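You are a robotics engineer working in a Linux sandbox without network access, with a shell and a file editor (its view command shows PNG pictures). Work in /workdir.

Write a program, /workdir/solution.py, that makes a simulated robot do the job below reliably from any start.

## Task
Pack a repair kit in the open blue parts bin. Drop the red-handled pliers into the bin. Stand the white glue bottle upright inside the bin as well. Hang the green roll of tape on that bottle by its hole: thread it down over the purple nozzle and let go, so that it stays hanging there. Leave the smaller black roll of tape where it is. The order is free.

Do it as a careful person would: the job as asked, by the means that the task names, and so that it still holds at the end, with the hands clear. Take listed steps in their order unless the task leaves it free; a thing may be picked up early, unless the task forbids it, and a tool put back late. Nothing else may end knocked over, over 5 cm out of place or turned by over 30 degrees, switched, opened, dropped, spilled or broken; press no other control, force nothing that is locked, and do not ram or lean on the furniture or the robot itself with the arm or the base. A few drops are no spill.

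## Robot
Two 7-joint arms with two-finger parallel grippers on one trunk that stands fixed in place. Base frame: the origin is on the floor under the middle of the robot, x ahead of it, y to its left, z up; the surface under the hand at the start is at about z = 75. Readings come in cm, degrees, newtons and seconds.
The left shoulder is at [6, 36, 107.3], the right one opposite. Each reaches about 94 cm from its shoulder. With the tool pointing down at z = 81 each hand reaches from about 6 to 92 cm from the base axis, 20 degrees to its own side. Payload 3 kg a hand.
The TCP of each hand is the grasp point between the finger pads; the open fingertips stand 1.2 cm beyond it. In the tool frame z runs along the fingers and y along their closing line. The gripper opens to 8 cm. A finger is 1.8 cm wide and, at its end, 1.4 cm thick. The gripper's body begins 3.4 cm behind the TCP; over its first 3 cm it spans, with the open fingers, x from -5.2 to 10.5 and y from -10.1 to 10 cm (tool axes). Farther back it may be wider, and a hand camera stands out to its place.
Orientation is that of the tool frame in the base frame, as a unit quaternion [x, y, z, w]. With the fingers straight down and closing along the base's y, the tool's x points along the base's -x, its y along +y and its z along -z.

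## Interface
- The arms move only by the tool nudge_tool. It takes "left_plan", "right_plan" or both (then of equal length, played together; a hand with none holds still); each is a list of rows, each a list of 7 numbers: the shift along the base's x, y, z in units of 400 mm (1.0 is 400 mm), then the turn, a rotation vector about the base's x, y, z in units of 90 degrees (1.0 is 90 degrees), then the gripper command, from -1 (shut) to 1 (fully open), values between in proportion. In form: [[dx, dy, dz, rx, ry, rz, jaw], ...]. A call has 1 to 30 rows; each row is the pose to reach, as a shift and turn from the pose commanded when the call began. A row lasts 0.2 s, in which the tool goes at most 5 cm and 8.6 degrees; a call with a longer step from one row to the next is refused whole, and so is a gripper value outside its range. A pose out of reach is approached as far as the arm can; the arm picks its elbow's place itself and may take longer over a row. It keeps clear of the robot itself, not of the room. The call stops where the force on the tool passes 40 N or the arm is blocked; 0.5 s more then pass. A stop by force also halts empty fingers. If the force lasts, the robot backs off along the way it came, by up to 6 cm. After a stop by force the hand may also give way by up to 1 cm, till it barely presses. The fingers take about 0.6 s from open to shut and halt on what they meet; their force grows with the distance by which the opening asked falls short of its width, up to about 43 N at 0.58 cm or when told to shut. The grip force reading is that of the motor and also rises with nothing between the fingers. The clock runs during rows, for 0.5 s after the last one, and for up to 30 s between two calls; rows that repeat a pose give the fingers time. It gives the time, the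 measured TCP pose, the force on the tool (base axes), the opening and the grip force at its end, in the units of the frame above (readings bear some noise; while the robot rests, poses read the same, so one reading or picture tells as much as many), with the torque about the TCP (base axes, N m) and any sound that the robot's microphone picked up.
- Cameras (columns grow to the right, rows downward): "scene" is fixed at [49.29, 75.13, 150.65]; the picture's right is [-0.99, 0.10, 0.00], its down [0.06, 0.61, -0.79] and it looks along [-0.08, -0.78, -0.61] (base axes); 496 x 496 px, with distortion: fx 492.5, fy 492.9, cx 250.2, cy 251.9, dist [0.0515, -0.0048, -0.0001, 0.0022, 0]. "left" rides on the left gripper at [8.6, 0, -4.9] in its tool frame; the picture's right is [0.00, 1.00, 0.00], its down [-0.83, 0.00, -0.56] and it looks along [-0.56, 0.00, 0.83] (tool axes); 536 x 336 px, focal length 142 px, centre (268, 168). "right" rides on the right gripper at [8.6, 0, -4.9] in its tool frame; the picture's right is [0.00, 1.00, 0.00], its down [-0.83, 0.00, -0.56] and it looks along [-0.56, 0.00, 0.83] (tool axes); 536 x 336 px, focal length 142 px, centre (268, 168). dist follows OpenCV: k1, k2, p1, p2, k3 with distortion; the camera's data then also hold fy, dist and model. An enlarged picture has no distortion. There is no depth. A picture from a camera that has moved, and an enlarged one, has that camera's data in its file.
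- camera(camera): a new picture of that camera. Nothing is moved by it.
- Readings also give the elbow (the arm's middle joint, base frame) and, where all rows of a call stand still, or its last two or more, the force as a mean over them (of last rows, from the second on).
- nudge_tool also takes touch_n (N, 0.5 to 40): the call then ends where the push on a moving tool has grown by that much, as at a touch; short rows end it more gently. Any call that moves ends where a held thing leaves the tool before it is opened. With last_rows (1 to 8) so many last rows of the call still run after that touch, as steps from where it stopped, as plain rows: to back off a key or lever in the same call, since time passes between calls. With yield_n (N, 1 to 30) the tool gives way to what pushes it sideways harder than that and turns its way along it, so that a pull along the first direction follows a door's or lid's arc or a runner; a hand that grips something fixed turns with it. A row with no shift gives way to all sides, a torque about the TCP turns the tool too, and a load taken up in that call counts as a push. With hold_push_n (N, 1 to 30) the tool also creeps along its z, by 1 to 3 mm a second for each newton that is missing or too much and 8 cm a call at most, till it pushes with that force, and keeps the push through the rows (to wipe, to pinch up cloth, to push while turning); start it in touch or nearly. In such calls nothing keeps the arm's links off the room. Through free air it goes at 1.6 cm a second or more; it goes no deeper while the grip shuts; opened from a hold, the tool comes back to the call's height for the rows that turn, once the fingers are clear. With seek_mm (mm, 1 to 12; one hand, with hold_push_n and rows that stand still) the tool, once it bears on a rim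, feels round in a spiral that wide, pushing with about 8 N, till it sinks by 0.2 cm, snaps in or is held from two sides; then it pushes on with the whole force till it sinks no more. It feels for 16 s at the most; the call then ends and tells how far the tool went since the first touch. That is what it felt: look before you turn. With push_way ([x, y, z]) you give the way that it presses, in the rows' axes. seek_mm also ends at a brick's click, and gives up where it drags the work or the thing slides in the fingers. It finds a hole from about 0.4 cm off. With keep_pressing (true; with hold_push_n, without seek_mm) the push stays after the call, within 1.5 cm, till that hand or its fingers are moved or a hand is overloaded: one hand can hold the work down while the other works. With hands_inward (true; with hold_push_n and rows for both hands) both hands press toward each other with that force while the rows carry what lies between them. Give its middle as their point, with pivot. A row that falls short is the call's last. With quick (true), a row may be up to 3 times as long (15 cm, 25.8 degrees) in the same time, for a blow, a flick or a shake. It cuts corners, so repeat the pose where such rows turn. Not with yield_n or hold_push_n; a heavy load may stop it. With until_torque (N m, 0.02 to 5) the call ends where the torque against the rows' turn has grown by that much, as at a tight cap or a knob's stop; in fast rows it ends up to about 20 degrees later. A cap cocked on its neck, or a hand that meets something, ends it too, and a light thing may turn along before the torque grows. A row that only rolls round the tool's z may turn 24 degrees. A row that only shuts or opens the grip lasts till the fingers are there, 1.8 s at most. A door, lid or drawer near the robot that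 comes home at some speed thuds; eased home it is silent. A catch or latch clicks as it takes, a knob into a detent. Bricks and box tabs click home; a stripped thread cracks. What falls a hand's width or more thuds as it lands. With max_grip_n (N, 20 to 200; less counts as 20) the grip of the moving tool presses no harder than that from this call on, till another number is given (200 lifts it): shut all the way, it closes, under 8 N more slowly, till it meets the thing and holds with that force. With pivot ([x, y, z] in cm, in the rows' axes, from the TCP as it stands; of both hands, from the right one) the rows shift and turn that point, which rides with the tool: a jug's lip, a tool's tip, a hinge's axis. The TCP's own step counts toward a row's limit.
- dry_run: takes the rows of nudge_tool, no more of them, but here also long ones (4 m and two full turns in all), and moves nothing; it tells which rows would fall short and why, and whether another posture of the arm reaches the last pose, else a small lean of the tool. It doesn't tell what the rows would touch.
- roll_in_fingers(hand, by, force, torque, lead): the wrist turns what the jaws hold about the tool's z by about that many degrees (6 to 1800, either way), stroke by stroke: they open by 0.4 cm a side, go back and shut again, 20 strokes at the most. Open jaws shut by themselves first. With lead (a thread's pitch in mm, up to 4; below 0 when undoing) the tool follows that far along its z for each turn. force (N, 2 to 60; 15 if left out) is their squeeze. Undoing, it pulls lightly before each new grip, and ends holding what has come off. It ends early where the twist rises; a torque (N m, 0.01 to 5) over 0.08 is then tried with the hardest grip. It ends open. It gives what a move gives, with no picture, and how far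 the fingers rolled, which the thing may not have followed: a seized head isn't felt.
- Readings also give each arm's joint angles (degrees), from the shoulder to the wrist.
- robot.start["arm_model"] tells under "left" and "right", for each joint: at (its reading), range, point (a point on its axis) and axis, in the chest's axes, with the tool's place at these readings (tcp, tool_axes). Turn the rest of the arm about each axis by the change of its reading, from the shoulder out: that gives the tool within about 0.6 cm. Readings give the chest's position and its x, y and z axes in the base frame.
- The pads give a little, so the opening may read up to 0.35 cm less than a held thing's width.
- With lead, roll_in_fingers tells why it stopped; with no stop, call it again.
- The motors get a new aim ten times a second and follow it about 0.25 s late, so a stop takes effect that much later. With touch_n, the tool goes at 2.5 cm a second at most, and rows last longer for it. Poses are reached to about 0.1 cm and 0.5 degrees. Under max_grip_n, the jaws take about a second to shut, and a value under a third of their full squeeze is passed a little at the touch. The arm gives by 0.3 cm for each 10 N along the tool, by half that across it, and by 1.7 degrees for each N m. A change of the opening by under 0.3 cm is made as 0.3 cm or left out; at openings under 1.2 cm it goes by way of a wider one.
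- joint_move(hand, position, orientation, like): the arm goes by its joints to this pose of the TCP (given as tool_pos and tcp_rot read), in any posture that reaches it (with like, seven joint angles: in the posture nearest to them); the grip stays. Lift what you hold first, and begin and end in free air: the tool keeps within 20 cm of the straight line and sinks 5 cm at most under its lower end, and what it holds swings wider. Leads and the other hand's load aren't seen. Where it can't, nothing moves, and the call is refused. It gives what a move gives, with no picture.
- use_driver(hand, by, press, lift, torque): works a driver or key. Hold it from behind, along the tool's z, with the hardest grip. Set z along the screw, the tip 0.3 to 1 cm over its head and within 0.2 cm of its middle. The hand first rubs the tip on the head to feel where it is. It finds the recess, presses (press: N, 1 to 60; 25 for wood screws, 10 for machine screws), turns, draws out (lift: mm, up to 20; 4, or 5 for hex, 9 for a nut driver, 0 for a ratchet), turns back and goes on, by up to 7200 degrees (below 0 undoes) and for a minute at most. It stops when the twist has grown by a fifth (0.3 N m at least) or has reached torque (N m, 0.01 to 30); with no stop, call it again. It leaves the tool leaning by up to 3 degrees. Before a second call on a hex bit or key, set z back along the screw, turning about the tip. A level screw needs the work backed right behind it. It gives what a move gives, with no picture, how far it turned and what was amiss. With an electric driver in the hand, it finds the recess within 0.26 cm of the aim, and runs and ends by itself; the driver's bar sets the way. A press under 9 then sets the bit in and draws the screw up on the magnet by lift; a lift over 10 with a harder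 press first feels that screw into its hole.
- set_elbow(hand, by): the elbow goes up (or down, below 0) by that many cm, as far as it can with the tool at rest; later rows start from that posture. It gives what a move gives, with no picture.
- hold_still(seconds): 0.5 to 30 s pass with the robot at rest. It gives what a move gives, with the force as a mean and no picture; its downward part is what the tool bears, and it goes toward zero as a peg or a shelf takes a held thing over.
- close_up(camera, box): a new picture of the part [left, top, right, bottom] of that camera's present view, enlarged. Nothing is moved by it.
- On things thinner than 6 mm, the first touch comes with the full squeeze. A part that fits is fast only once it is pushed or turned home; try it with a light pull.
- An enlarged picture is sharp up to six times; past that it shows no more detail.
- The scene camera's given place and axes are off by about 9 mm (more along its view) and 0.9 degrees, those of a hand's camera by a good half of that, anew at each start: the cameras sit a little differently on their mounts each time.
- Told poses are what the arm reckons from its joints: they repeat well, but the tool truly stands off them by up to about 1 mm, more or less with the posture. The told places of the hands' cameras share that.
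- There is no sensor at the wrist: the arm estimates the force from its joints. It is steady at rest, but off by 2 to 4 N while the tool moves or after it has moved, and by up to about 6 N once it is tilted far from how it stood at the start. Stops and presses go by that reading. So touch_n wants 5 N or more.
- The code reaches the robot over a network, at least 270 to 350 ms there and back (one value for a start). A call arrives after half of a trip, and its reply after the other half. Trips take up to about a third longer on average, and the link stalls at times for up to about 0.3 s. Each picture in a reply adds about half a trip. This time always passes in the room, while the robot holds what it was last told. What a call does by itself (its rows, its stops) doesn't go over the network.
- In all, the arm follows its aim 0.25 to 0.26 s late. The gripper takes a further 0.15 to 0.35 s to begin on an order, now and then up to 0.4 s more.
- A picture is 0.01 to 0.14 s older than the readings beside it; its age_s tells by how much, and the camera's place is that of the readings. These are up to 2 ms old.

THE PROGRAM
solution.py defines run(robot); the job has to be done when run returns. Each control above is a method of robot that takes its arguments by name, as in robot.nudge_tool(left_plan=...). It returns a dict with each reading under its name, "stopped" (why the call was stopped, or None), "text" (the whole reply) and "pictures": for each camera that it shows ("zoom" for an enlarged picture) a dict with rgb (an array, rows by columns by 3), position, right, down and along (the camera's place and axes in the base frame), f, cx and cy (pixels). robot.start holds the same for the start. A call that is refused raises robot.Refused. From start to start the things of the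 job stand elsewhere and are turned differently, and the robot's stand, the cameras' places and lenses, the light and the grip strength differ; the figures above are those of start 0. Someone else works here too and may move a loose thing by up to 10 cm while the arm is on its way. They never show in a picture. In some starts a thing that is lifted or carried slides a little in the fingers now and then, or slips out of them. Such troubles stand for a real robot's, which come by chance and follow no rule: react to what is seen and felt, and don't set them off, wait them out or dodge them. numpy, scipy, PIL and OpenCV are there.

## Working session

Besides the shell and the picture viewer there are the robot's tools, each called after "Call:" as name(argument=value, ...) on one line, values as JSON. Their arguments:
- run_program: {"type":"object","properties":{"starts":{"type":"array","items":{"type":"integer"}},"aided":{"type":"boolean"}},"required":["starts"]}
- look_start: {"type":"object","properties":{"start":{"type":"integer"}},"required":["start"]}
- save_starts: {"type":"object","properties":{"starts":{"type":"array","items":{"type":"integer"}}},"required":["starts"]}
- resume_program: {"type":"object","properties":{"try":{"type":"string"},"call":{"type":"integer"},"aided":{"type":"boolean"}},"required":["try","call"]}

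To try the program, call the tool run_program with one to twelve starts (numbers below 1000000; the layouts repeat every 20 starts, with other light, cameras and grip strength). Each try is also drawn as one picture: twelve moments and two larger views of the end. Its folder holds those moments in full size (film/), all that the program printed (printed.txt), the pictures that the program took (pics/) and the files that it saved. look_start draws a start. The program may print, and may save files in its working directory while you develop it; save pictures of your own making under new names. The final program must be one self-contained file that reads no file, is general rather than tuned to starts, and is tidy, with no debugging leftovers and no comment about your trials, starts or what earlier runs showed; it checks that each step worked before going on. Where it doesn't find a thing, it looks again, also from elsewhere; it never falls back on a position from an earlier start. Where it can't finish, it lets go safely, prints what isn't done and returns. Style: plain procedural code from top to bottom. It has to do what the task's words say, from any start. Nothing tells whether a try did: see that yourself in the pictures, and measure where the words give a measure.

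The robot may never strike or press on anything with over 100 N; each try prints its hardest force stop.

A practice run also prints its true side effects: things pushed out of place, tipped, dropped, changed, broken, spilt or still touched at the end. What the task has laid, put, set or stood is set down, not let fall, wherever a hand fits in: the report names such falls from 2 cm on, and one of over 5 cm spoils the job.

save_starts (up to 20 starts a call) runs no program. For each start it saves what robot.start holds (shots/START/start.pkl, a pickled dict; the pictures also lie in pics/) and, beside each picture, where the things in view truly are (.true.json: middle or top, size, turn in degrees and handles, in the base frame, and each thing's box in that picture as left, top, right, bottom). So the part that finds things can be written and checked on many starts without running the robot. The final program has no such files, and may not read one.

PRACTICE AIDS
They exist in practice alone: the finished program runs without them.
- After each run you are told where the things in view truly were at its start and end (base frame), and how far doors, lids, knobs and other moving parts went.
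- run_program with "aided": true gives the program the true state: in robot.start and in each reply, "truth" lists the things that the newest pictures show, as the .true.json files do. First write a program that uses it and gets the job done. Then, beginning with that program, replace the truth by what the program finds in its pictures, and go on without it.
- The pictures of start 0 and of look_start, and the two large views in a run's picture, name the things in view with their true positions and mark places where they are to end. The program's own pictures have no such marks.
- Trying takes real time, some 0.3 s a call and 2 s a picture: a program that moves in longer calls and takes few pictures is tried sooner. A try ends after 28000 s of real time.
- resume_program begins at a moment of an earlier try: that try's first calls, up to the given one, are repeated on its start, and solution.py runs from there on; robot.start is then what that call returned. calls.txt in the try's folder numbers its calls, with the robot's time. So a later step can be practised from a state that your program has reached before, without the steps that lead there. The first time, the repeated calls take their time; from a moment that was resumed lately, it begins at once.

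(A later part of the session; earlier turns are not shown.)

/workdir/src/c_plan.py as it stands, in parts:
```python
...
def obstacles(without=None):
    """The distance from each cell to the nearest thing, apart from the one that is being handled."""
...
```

```bash
cd /workdir && cat src/e_job.py dev/mk.sh dev/wrap.py dev/base.py dev/sh.py
```

```text
# ---------------------------------------------------------------- taking things

def distance_moved(name, before):
    points = BIN_FOOT if name == 'bin' else PLIERS_OUTLINE if name == 'pliers' else np.zeros((1, 3))
    return np.linalg.norm(apply(known[name], points) - apply(before, points), axis=1).max()


def come_near(robot, name, plan):
    """Follow a planned route to just above its goal and look again; start anew if the thing has moved.

    Gives the goal, corrected by the last look.
    """
    for _ in range(4):
        before = known[name]
        route = next((route for route in plan()[:8] if reachable(robot, route)), None)
        if route is None:
            raise Setback('there is no free way to the %s' % name)
        high, near, goal = route
        travel(robot, high)
        known['way back'] = [high, near]
        go(robot, near, 2.5)
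        if measure(robot, name) and distance_moved(name, before) < 1.2:
            shift = known[name] @ np.linalg.inv(before) if name in ('pliers', 'bin') else frame(
                known[name][:3, 3] - before[:3, 3])
            return np.r_[apply(shift, goal[:3]), goal[3] + heading(shift[:3, 0]), goal[4:]]
        back_off(robot)
        locate(robot, name)
    raise Setback('the %s does not stay in place' % name)


GRIPS = {'pliers': (2.6, 4, 0.5, 1.8), 'bottle': (8, 6, 2.5, 3.2), 'tape': (8, 4, 5.6, 6.5)}


def pick_up(robot, name):
    gap, rise, thinnest, thickest = GRIPS[name]
    known['gap'], known['carried'] = gap, None

    def plan():
        grips = pliers_grips() if name == 'pliers' else round_grips(known[name][:3, 3] + [0, 0, 0.6])
        return routes(*grips, gap, obstacles(name), rise, name)

    locate(robot, name)
    goal = come_near(robot, name, plan)
    go(robot, np.r_[goal[:3] - (rise - 1.5) * hand_turn(goal)[:, 2], goal[3:]], 1.5)
    if go(robot, goal, 1, touch=8) and hand_pose()[2] > goal[2] + 0.4:
        raise Setback('the fingers met something beside the %s' % name)
    set_jaws(robot, 0)
    if not thinnest < now['right_gripper_width'] < thickest:
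        set_jaws(robot, gap)
        raise Setback('the fingers did not close on the %s' % name)
    if name == 'bottle':
        known[name][:3, :3] = rotation([bottle_yaw(known['views']), 0, 0])
    known['carried'], known['held'] = name, np.linalg.inv(hand_frame(hand_pose())) @ known[name]
    back_off(robot)


def measure_in_hand(robot, name):
    """See how the carried thing lies in the fingers."""
    hand = hand_frame(hand_pose())
    expected = hand @ known['held']
    picture = close_picture(robot, expected[:3, 3], 5)
    guesses = [frame([0, 0, -slide]) @ expected for slide in np.arange(0, 4.1, 0.2)]
    place = max(guesses, key=lambda guess: match(picture, name, guess)[1])
    if name == 'tape':
        place = fit([picture], name, place, True)
    score = match(picture, name, place)[1]
    if score < 0.5:
        raise Setback('the %s is not seen in the fingers' % name)
    known['held'] = np.linalg.inv(hand) @ place


def upright_poses(target, yaws):
    """Hand poses that put the carried thing at a point with its axis upright, turned by these yaws."""
    pose = hand_pose()
    axis = hand_turn(pose) @ known['held'][:3, 2]
    upright = Rotation.align_vectors([[0, 0, 1]], [axis])[0].as_matrix() @ rotation(pose[3:])
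    yaw, pitch, roll = Rotation.from_matrix(upright).as_euler('ZYX', degrees=True)
    poses = np.zeros((len(yaws), 6)) + [0, 0, 0, pose[3] + wrap(yaw - pose[3]), pitch, roll]
    poses[:, 3] += yaws
    poses[:, :3] = target - hand_turn(poses) @ known['held'][:3, 3]
    return poses


# ---------------------------------------------------------------- the pliers

def drop_pliers(robot):
    """Lower the pliers into one end of the bin as far as the hand can go, and let go."""
    def plan():
        yaw, pitch, z, end, side = grid(range(-180, 260, 8), range(-30, 31, 10), [10.6, 11.6, 13, 15], [-1, 1], [-1, 0, 1]).T
        goals = np.c_[0 * z, 0 * z, TABLE + z, yaw, pitch, 0 * z]
        outline = apply(known['held'], PLIERS_OUTLINE) @ hand_turn(goals).transpose(0, 2, 1) @ known['bin'][:3, :3]
        low, high = outline[..., :2].min(1), outline[..., :2].max(1)
        slack = BIN_INSIDE - np.maximum((high - low) / 2, [6.8, 0])
        offset = np.c_[end * (slack[:, 0] - 1.2), 0.8 * side]
        goals[:, :2] = apply(known['bin'], np.c_[offset - (high + low) / 2, 0 * end])[:, :2]
        far = np.linalg.norm(apply(known['bin'], np.c_[offset, 0 * end]) - SHOULDER, axis=1)
        handles_out = end * (outline[:, -1, 0] - outline[:, 0, 0]) > 0
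        costs = tightness(slack[:, 1] - abs(offset[:, 1])) + 2.5 * z + abs(pitch) / 20 - far / 8 - 1.5 * handles_out
        return routes(goals, costs, 2, obstacles('pliers'), 9, 'pliers', known['held'])

    goal = come_near(robot, 'bin', plan)
    if go(robot, goal, 1.5, touch=8):
        go(robot, hand_pose() + [0, 0, 0.5, 0, 0, 0])
    set_jaws(robot, 2.6)
    back_off(robot)


def look_into_bin(robot):
    """Note what lies on the bin's floor; tells whether the pliers' red handles are among it."""
    known['gap'] = 8
    locate(robot, 'bin')
    travel(robot, view_over(middle('bin', known['bin']))) if np.linalg.norm(
        known['wide']['camera'][:2, 3] - known['bin'][:2, 3]) > 5 else None
    picture = close_picture(robot, known['bin'][:3, 3], 13)
    floor = grid(np.arange(-10.2, 10.3, 0.2), np.arange(-6.2, 6.3, 0.2), [1])
    spots = apply(known['bin'], floor)
    known['clutter'] = floor[sample(picture, cv2.erode(1 - picture['blue'], np.ones((2, 2))), spots) > 0, :2]
    return sample(picture, picture['red'], spots).sum() * 0.2 ** 2 > 1.0


# ---------------------------------------------------------------- the bottle

def bottle_yaw(pictures):
    """Which way the bottle's broad side runs: its body must hide the table in all pictures."""
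    yaws = np.arange(0, 180, 5)
    body = np.concatenate([circle(1, z, 16) * [3.3, 2.1, 1] for z in range(-12, -4)])
    seen = [picture for picture in pictures if match(picture, 'bottle', known['bottle'])[1] > 0.45]
    shown = [sum(sample(picture, picture['wood'], apply(frame(known['bottle'][:3, 3], rotation([yaw, 0, 0])), body)).sum()
                 for picture in seen) for yaw in yaws]
    return yaws[ndimage.gaussian_filter1d(np.array(shown, float), 2, mode='wrap').argmin()]


def stand_bottle(robot):
    """Set the bottle down on the freest part of the bin's floor."""
    def plan():
        turn, along, across = grid(range(-200, 201, 10), np.arange(-7, 7.1, 0.5), np.arange(-3, 3.1, 0.5)).T
        spots = np.c_[along, across, np.full(len(turn), BIN_FLOOR - TABLE + CAP_HEIGHT)]
        goals = upright_poses(apply(known['bin'], spots), turn)
        broad = heading(hand_turn(goals) @ known['held'][:3, 0] @ known['bin'][:3, :3])
        ends = 1.3 * np.c_[np.cos(np.radians(broad)), np.sin(np.radians(broad))]
        space = (BIN_INSIDE - abs(spots[:, :2]) - abs(ends)).min(1) - 2.1
        if len(known['clutter']):
            tree = cKDTree(known['clutter'])
            space = np.min([space] + [tree.query(spots[:, :2] + side * ends)[0] - 2.3 for side in (1, -1)], 0)
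        costs = 3 * tightness(space) + abs(turn) / 150 + np.linalg.norm(goals[:, :3] - SHOULDER, axis=1) / 30
        best = np.argsort(costs)[:1500]
        best = best[space[best] > 0.1]
        return routes(goals[best], costs[best], 8, obstacles('bottle'), 14, 'bottle', known['held']) if len(best) else []

    measure_in_hand(robot, 'bottle')
    goal = come_near(robot, 'bin', plan)
    touched = go(robot, goal + [0, 0, 1, 0, 0, 0], 2, touch=8) or go(robot, goal - [0, 0, 0.7, 0, 0, 0], 0.3, touch=6)
    if touched and hand_pose()[2] > goal[2] + 0.5:
        raise Setback('the bottle met something above the floor of the bin')
    known['bottle'] = hand_frame(hand_pose()) @ known['held']
    set_jaws(robot, 8)
    back_off(robot)


def bottle_stands_in_bin(robot):
    locate(robot, 'bottle')
    return in_bin(known['bottle'][:3, 3]) and tilt(known['bottle']) < 6


# ---------------------------------------------------------------- the tape

def threaded(yaws):
    """Hand poses with the tape round the cap, as low as the nozzle's tip lets the palm come."""
    poses = upright_poses(known['bottle'][:3, 3] - [0, 0, 0.5], yaws)
    poses[:, 2] = np.maximum(poses[:, 2], known['bottle'][2, 3] + TIP - 3.05)
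    return poses


def hang_tape(robot):
    """Thread the tape down over the nozzle and let go just above the bottle's shoulder."""
    def plan():
        turn = np.arange(-200, 201, 10)
        goals = threaded(turn)
        return routes(goals, abs(turn) / 150, 8, obstacles('bottle'), 11, 'tape', known['held'])

    measure_in_hand(robot, 'tape')
    come_near(robot, 'bottle', plan)
    measure_in_hand(robot, 'tape')
    goal = threaded([0])[0]
    go(robot, goal + [0, 0, 5.5, 0, 0, 0], 2)
    go(robot, goal + [0, 0, 2.6, 0, 0, 0], 1, touch=6)
    if go(robot, goal, 0.4, touch=6) and hand_pose()[2] > goal[2] + 0.8:
        raise Setback('the tape caught on the cap')
    known['tape'] = hand_frame(hand_pose()) @ known['held']
    set_jaws(robot, 8)
    back_off(robot)


def tape_hangs(robot):
    locate(robot, 'tape')
    off = apply(np.linalg.inv(known['bottle']), known['tape'][:3, 3])
    return np.linalg.norm(off[:2]) < 1.2 and -2 < off[2] < 2.5


# ---------------------------------------------------------------- the job

STEPS = [('pliers', drop_pliers, look_into_bin, 'the pliers are not in the bin'),
         ('bottle', stand_bottle, bottle_stands_in_bin, 'the bottle does not stand in the bin'),
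         ('tape', hang_tape, tape_hangs, 'the tape does not hang on the bottle')]


def run(robot):
    now.update(robot.start)
    known.clear()
    known.update({'mount': np.eye(4), 'gap': 8, 'carried': None, 'way back': [], 'clutter': []})
    lens = prepare(robot.start['pictures']['right'])
    known['lens'] = dict(lens, **{'in hand': np.linalg.inv(hand_frame(hand_pose())) @ lens['told']})

    aside = (np.array([30, 62, 118]) - now['left_tool_pos']) / 40
    now.update(robot.nudge_tool(left_plan=[[*(aside * k / 20), 0, 0, 0, 1] for k in range(1, 21)]))
    survey(robot)

    for name, deliver, done, complaint in STEPS:
        for _ in range(4):
            try:
                back_off(robot)
                if not holding():
                    pick_up(robot, name)
                deliver(robot)
                if done(robot):
                    break
            except Setback as setback:
                print('%s: %s' % (name, setback))
        else:
            print('Not done: ' + complaint)
    back_off(robot)
#!/bin/bash
cd /workdir; cat src/[a-z]_*.py > solution.py; [ "$1" = final ] || cat dev/wrap.py >> solution.py; python3 -m py_compile solution.py && wc -l solution.py


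# ---- development wrapper ----
import pickle as _pickle, sys as _sys
_run = run
class _Log:
    def __init__(self, robot):
        self.r = robot; self.start = robot.start; self.Refused = robot.Refused; self.log = [('start', {}, robot.start)]
    def __getattr__(self, name):
        def call(**kw):
            f = _sys._getframe(1); who = []
            while f and f.f_code.co_name != 'run': who.append(f.f_code.co_name); f = f.f_back
            r = getattr(self.r, name)(**kw)
            self.log.append((name, kw, dict(r, who=[w for w in who[::-1] if w[0] != '<'], known={k: np.array(known[k]) for k in ('bin', 'bottle', 'tape', 'pliers', 'held', 'mount') if k in known})))
            return r
        return call
def print(*a, _p=print):
    _p('#%d' % len(_w.log), *[str(x)[:110] for x in a]); _w.log[-1][2].setdefault('printed', []).append(' '.join(map(str, a)))
def run(robot):
    global _w
    _w = _Log(robot)
    try:
        _run(_w)
    finally:
        _pickle.dump(_w.log, open('log.pkl', 'wb'))
import sys,pickle,time,glob,os,numpy as np
for f in sorted(glob.glob('/workdir/src/[a-z]_*.py')): exec(compile(open(f).read(),f,'exec'))
sys.path.insert(0,'/workdir/dev'); from u import tile
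np.set_printoptions(precision=2,suppress=True,linewidth=170)
def load(run):
    L=pickle.load(open(glob.glob(f'/workdir/runs/{run}')[0]+'/log.pkl','rb')); S={}; T={}; out={}
    known['mount']=np.eye(4)
    for i,(n,kw,r) in enumerate(L):
        S.update({k:v for k,v in r.items() if k not in('pictures','truth')})
        for t in r.get('truth') or []:
            if t['name'] not in T or ('centre' in t) or 'centre' not in T[t['name']]: T[t['name']]=t
        if n in('camera','close_up'): out[i]=(list(r['pictures'].values())[0],dict(S),dict(T))
    W=[prepare(o[0]) for o in out.values() if o[0]['f']<142.5][:6 if run.startswith('005') else len(SURVEY)]
    calibrate(W)
    return W,out
def setup(run,extra=(15,)):
    W,O=load(run)
    for n in ('bin','bottle','tape'): known[n]=find_solid(W,n)[0]
    map_bench(W+[prepare(O[i][0]) for i in extra])
    return W,O
def hmap(D):
    H=np.where(D==0,CELLS[...,2]-75,0).max(2)
    im=cv2.applyColorMap((H*9.4).astype(np.uint8),cv2.COLORMAP_TURBO); im[H==0]=255
    im=cv2.resize(im[::-1,::-1],None,fx=4,fy=4,interpolation=cv2.INTER_NEAREST)
    im[::40]=128; im[:,::40]=128
    return im
def draw(p,name,P):
    im=cv2.resize(p['rgb'][:,:,::-1],None,fx=2,fy=2,interpolation=cv2.INTER_CUBIC)
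    if P is None: return im
    polys=[project(p,apply(P,np.insert(h,2,0,axis=1))) for h in HANDLES] if name=='pliers' else sum(outlines(p,name,P),[])
    for q in polys: cv2.polylines(im,[np.round(16*q-4).astype(np.int32)],name!='pliers',(0,255,255),1,cv2.LINE_AA,3)
    return im
import sys,glob,pickle,numpy as np
from scipy.spatial.transform import Rotation as Rot
np.set_printoptions(precision=1,suppress=True,linewidth=170)
run=glob.glob(f'/workdir/runs/{sys.argv[1]}')[0]; a=int(sys.argv[2]) if len(sys.argv)>2 else 0; b=int(sys.argv[3]) if len(sys.argv)>3 else 9999
L=pickle.load(open(run+'/log.pkl','rb')); last={}; K={}
N={'pliers':'pliers','glue bottle':'bottle','insulating tape':'tape','parts bin':'bin'}
for i,(n,kw,r) in enumerate(L):
    s=''
    for k,v in (r.get('known') or {}).items():
        if k!='mount' and (k not in K or abs(K[k]-v).max()>1e-6): s+=' %s=%s'%(k,np.round(v[:3,3],2).tolist())+('t%.0f'%np.degrees(np.arccos(min(1,v[2,2]))) if k!='held' else '')
        K[k]=v
    if n=='nudge_tool':
        e=Rot.from_matrix(Rot.from_quat(r['right_tcp_rot']).as_matrix()@np.diag([-1,1,-1.])).as_euler('ZYX',degrees=True)
        s=' t%.0f %s %s w%.2f Fz%.0f'%(r['time_s'],np.array(r['right_tool_pos']),e.round().astype(int),r['right_gripper_width'],r['right_force'][2])+s
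    if n=='dry_run' and 'right hand would fall short' in r: s+=' SHORT '+str(r['right hand would fall short'])[:120]
    if r.get('stopped'): s+=' STOP '+r['stopped'][-60:]
    if 'heard' in r.get('text',''): s+=' '+[l for l in r['text'].split('\n') if 'heard' in l][0][:30]
    for t in r.get('truth') or []:
        if t['name'] in N and 'centre' in t:
            c=np.array(t['centre']+[t['tilt']/5])
            if t['name'] in last and np.linalg.norm(c-last[t['name']])>.3 and n!='nudge_tool': s+=' T:%s%s y%d t%d'%(N[t['name']],c[:3],t['yaw'],t['tilt'])
            if n!='nudge_tool': last[t['name']]=c
    if r.get('printed'): s+=' PRINT '+str(r['printed'])[:100]
    if a<=i<=b and s: print(i,n[:3],'/'.join(w[:6] for w in r.get('who',[])[:3]),s)
```

```bash
cd /workdir && python3 - <<'E'
import re
p='src/e_job.py'; s=open(p).read()
s=s.replace("obstacles('bottle'), 11, 'tape'","obstacles('bottle'), 15, 'tape'")
open(p,'w').write(s)
E
dev/mk.sh; python3 dev/sh.py 007_start0 | tail -75
```

```text
943 solution.py
38 nud pick_u/locate/travel  t79 [ 59.5 -11.3 105. ] [40  0  0] w8.02 Fz0
41 dry pick_u/come_n/reacha  bottle=[52.97, -16.93, 88.9]t0
42 nud pick_u/come_n/travel  t83 [ 53.1 -17.  105. ] [40  0  0] w8.02 Fz-1
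43 nud pick_u/come_n/go  t85 [ 52.9 -16.9  95.5] [40  0  0] w8.02 Fz0
46 nud pick_u/go  t88 [ 53.1 -16.9  94. ] [40  0  0] w8.02 Fz2 bottle=[53.04, -16.83, 88.9]t0
47 nud pick_u/go  t91 [ 53.1 -16.9  89.5] [40  0  0] w8.02 Fz2
48 nud pick_u/set_ja  t93 [ 53.1 -16.9  89.5] [40  0  0] w2.89 Fz2
49 nud pick_u/back_o/go  t95 [ 53.  -16.9  95.5] [40  0  0] w2.89 Fz-2 bottle=[53.04, -16.83, 88.9]t0 held=[0.01, 0.04, 0.64]
50 nud pick_u/back_o/go  t97 [ 52.9 -16.9 105.1] [40  0  0] w2.89 Fz-4
51 clo stand_/measur/close_  T:bottle[ 52.8 -17.   99.2] y-92 t1
53 nud stand_/come_n/travel  t102 [ 43.6   9.6 104.9] [20  0  0] w2.89 Fz-2
54 nud stand_/come_n/go  t103 [ 43.5   9.6 104. ] [20  0  0] w2.89 Fz-2
55 cam stand_/come_n/measur  T:bottle[43.4  9.5 98.2] y-112 t0
56 nud stand_/go  t110 [43.7  9.6 90.9] [21  0  0] w2.89 Fz-1 bin=[41.73, 14.88, 75.0]t0
57 nud stand_/go  t112 [43.8  9.6 90. ] [21  0  0] w2.89 Fz-1 STOP ose now lies on the row's line, as far along as the tool got
58 nud stand_/set_ja  t114 [43.7  9.6 90. ] [21  0  0] w7.98 Fz1 bottle=[43.75, 9.65, 89.32]t0
59 nud stand_/back_o/go  t117 [ 43.6   9.5 103.9] [21  0  0] w7.98 Fz-1
60 nud stand_/back_o/go  t118 [ 43.6   9.6 105. ] [20  0  0] w7.98 Fz-0
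61 nud bottle/locate/travel  t120 [ 50.4  15.1 104.9] [40  0  0] w7.98 Fz0
62 cam bottle/locate/measur  T:bottle[43.7  9.5 84.1] y-111 t0
64 nud pick_u/locate/travel  t125 [ 44.9 -20.3 105. ] [40  0  0] w7.98 Fz-0 bottle=[43.64, 9.5, 89.3]t0
67 dry pick_u/come_n/reacha  tape=[38.39, -25.82, 75.95]t0
68 nud pick_u/come_n/travel  t130 [ 38.4 -25.8 105. ] [70 18  0] w7.98 Fz1
69 nud pick_u/come_n/go  t133 [ 38.8 -24.7  80.3] [70 18  0] w7.98 Fz1
72 nud pick_u/go  t136 [ 38.7 -25.   79. ] [70 18  0] w7.98 Fz1 tape=[38.38, -25.74, 75.95]t0
73 nud pick_u/go  t138 [ 38.3 -25.7  76.5] [70 18  0] w7.98 Fz0
74 nud pick_u/set_ja  t140 [ 38.3 -25.7  76.6] [70 18  0] w5.93 Fz0
75 nud pick_u/back_o/go  t142 [ 38.8 -24.7  80.4] [70 18  0] w5.93 Fz-1 held=[-0.14, -0.08, 0.6]
76 nud pick_u/back_o/go  t145 [ 38.4 -25.8 104.9] [70 18  0] w5.93 Fz-1
77 clo hang_t/measur/close_  T:tape[ 38.4 -25.9 104.3] y-34 t0
78 dry hang_t/come_n/reacha  held=[-0.15, 0.05, 0.58]
79 nud hang_t/come_n/travel  t150 [ 43.6   9.6 104.9] [150  18   1] w5.93 Fz0
80 nud hang_t/come_n/go  t152 [ 43.7   9.5 100.9] [150  18   1] w5.93 Fz2
81 cam hang_t/come_n/measur  T:tape[ 43.7   9.5 100.4] y45 t1
83 nud hang_t/come_n/back_o  t155 [ 43.6   9.6 105. ] [150  18   1] w5.93 Fz-0
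84 nud hang_t/come_n/locate  t157 [ 36.2  13.9 105. ] [150   0   0] w5.93 Fz-0
85 cam hang_t/come_n/locate  T:tape[ 36.1  13.9 104.4] y46 t18
87 dry hang_t/come_n/reacha  bottle=[43.7, 9.5, 89.3]t0
88 nud hang_t/come_n/travel  t162 [ 43.7   9.6 105. ] [150  18   1] w5.93 Fz-1
89 nud hang_t/come_n/go  t164 [ 43.7   9.6 100.9] [150  18   0] w5.93 Fz1
90 cam hang_t/come_n/measur  T:tape[ 43.8   9.5 100.3] y45 t0
92 nud hang_t/come_n/back_o  t167 [ 43.6   9.6 105.1] [150  18   1] w5.93 Fz-2
93 nud hang_t/come_n/locate  t169 [ 36.2  13.8 104.9] [150   0   0] w5.93 Fz1
94 cam hang_t/come_n/locate  T:tape[ 36.2  13.8 104.3] y46 t18
96 dry hang_t/come_n/reacha  bottle=[43.69, 9.5, 89.3]t0
97 nud hang_t/come_n/travel  t173 [ 43.7   9.6 105. ] [150  18   0] w5.93 Fz0
98 nud hang_t/come_n/go  t175 [ 43.7   9.6 100.8] [150  18   1] w5.93 Fz-0
99 cam hang_t/come_n/measur  T:tape[ 43.8   9.5 100.3] y45 t1
101 nud hang_t/come_n/back_o  t178 [ 43.7   9.6 100.9] [150  18   1] w5.93 Fz0
102 nud hang_t/come_n/back_o  t179 [ 43.6   9.6 105.1] [150  18   1] w5.93 Fz-1
103 nud hang_t/come_n/locate  t182 [ 36.2  13.8 105. ] [150   0   0] w5.93 Fz-0
104 cam hang_t/come_n/locate  T:tape[ 36.1  13.8 104.4] y46 t18
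106 dry hang_t/come_n/reacha  bottle=[43.69, 9.52, 89.3]t0
107 nud hang_t/come_n/travel  t186 [ 43.8   9.6 105. ] [150  18   1] w5.93 Fz-0
108 nud hang_t/come_n/go  t188 [ 43.6   9.6 100.8] [150  18   1] w5.93 Fz1
109 cam hang_t/come_n/measur  T:tape[ 43.7   9.6 100.2] y45 t1
111 nud hang_t/come_n/back_o  t190 [ 43.7   9.6 100.8] [150  18   1] w5.93 Fz1
112 nud hang_t/come_n/back_o  t192 [ 43.7   9.6 105.1] [150  18   1] w5.93 Fz-1
113 nud hang_t/come_n/locate  t195 [ 36.2  13.9 104.9] [150   0   0] w5.93 Fz0
114 cam hang_t/come_n/locate  T:tape[ 36.1  13.9 104.3] y46 t19
115 clo hang_t/come_n/locate  PRINT ['tape: the bottle does not stay in place']
116 clo hang_t/measur/close_  bottle=[43.69, 9.52, 89.3]t0
117 dry hang_t/come_n/reacha  held=[-0.06, 0.01, 0.55]
118 nud hang_t/come_n/travel  t200 [ 43.7   9.5 105.1] [150  18   1] w5.93 Fz0
119 nud hang_t/come_n/go  t201 [ 43.5   9.6 100.8] [150  18   1] w5.93 Fz0
120 cam hang_t/come_n/measur  T:tape[ 43.6   9.6 100.3] y45 t1
122 clo hang_t/measur/close_  bottle=[43.63, 9.54, 89.3]t0
123 nud hang_t/go  t205 [43.6  9.6 95.3] [151  18   2] w5.93 Fz0 held=[-0.11, 0.0, 0.59]
124 nud hang_t/go  t207 [43.5  9.6 92.4] [151  18   1] w5.93 Fz1
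125 nud hang_t/go  t210 [43.6  9.6 89.9] [151  18   1] w5.93 Fz1
126 nud hang_t/set_ja  t212 [43.6  9.6 89.9] [151  18   1] w8.02 Fz1 tape=[43.71, 9.54, 89.3]t0
127 nud hang_t/back_o/go  t214 [ 43.5   9.6 100.9] [150  18   1] w8.02 Fz-0
128 nud hang_t/back_o/go  t216 [ 43.6   9.6 105. ] [150  18   1] w8.02 Fz-0
129 nud tape_h/locate/travel  t218 [ 36.2  13.8 105. ] [150   0   0] w8.02 Fz-0
130 cam tape_h/locate/measur  T:tape[43.7  9.5 88.4] y46 t2
```

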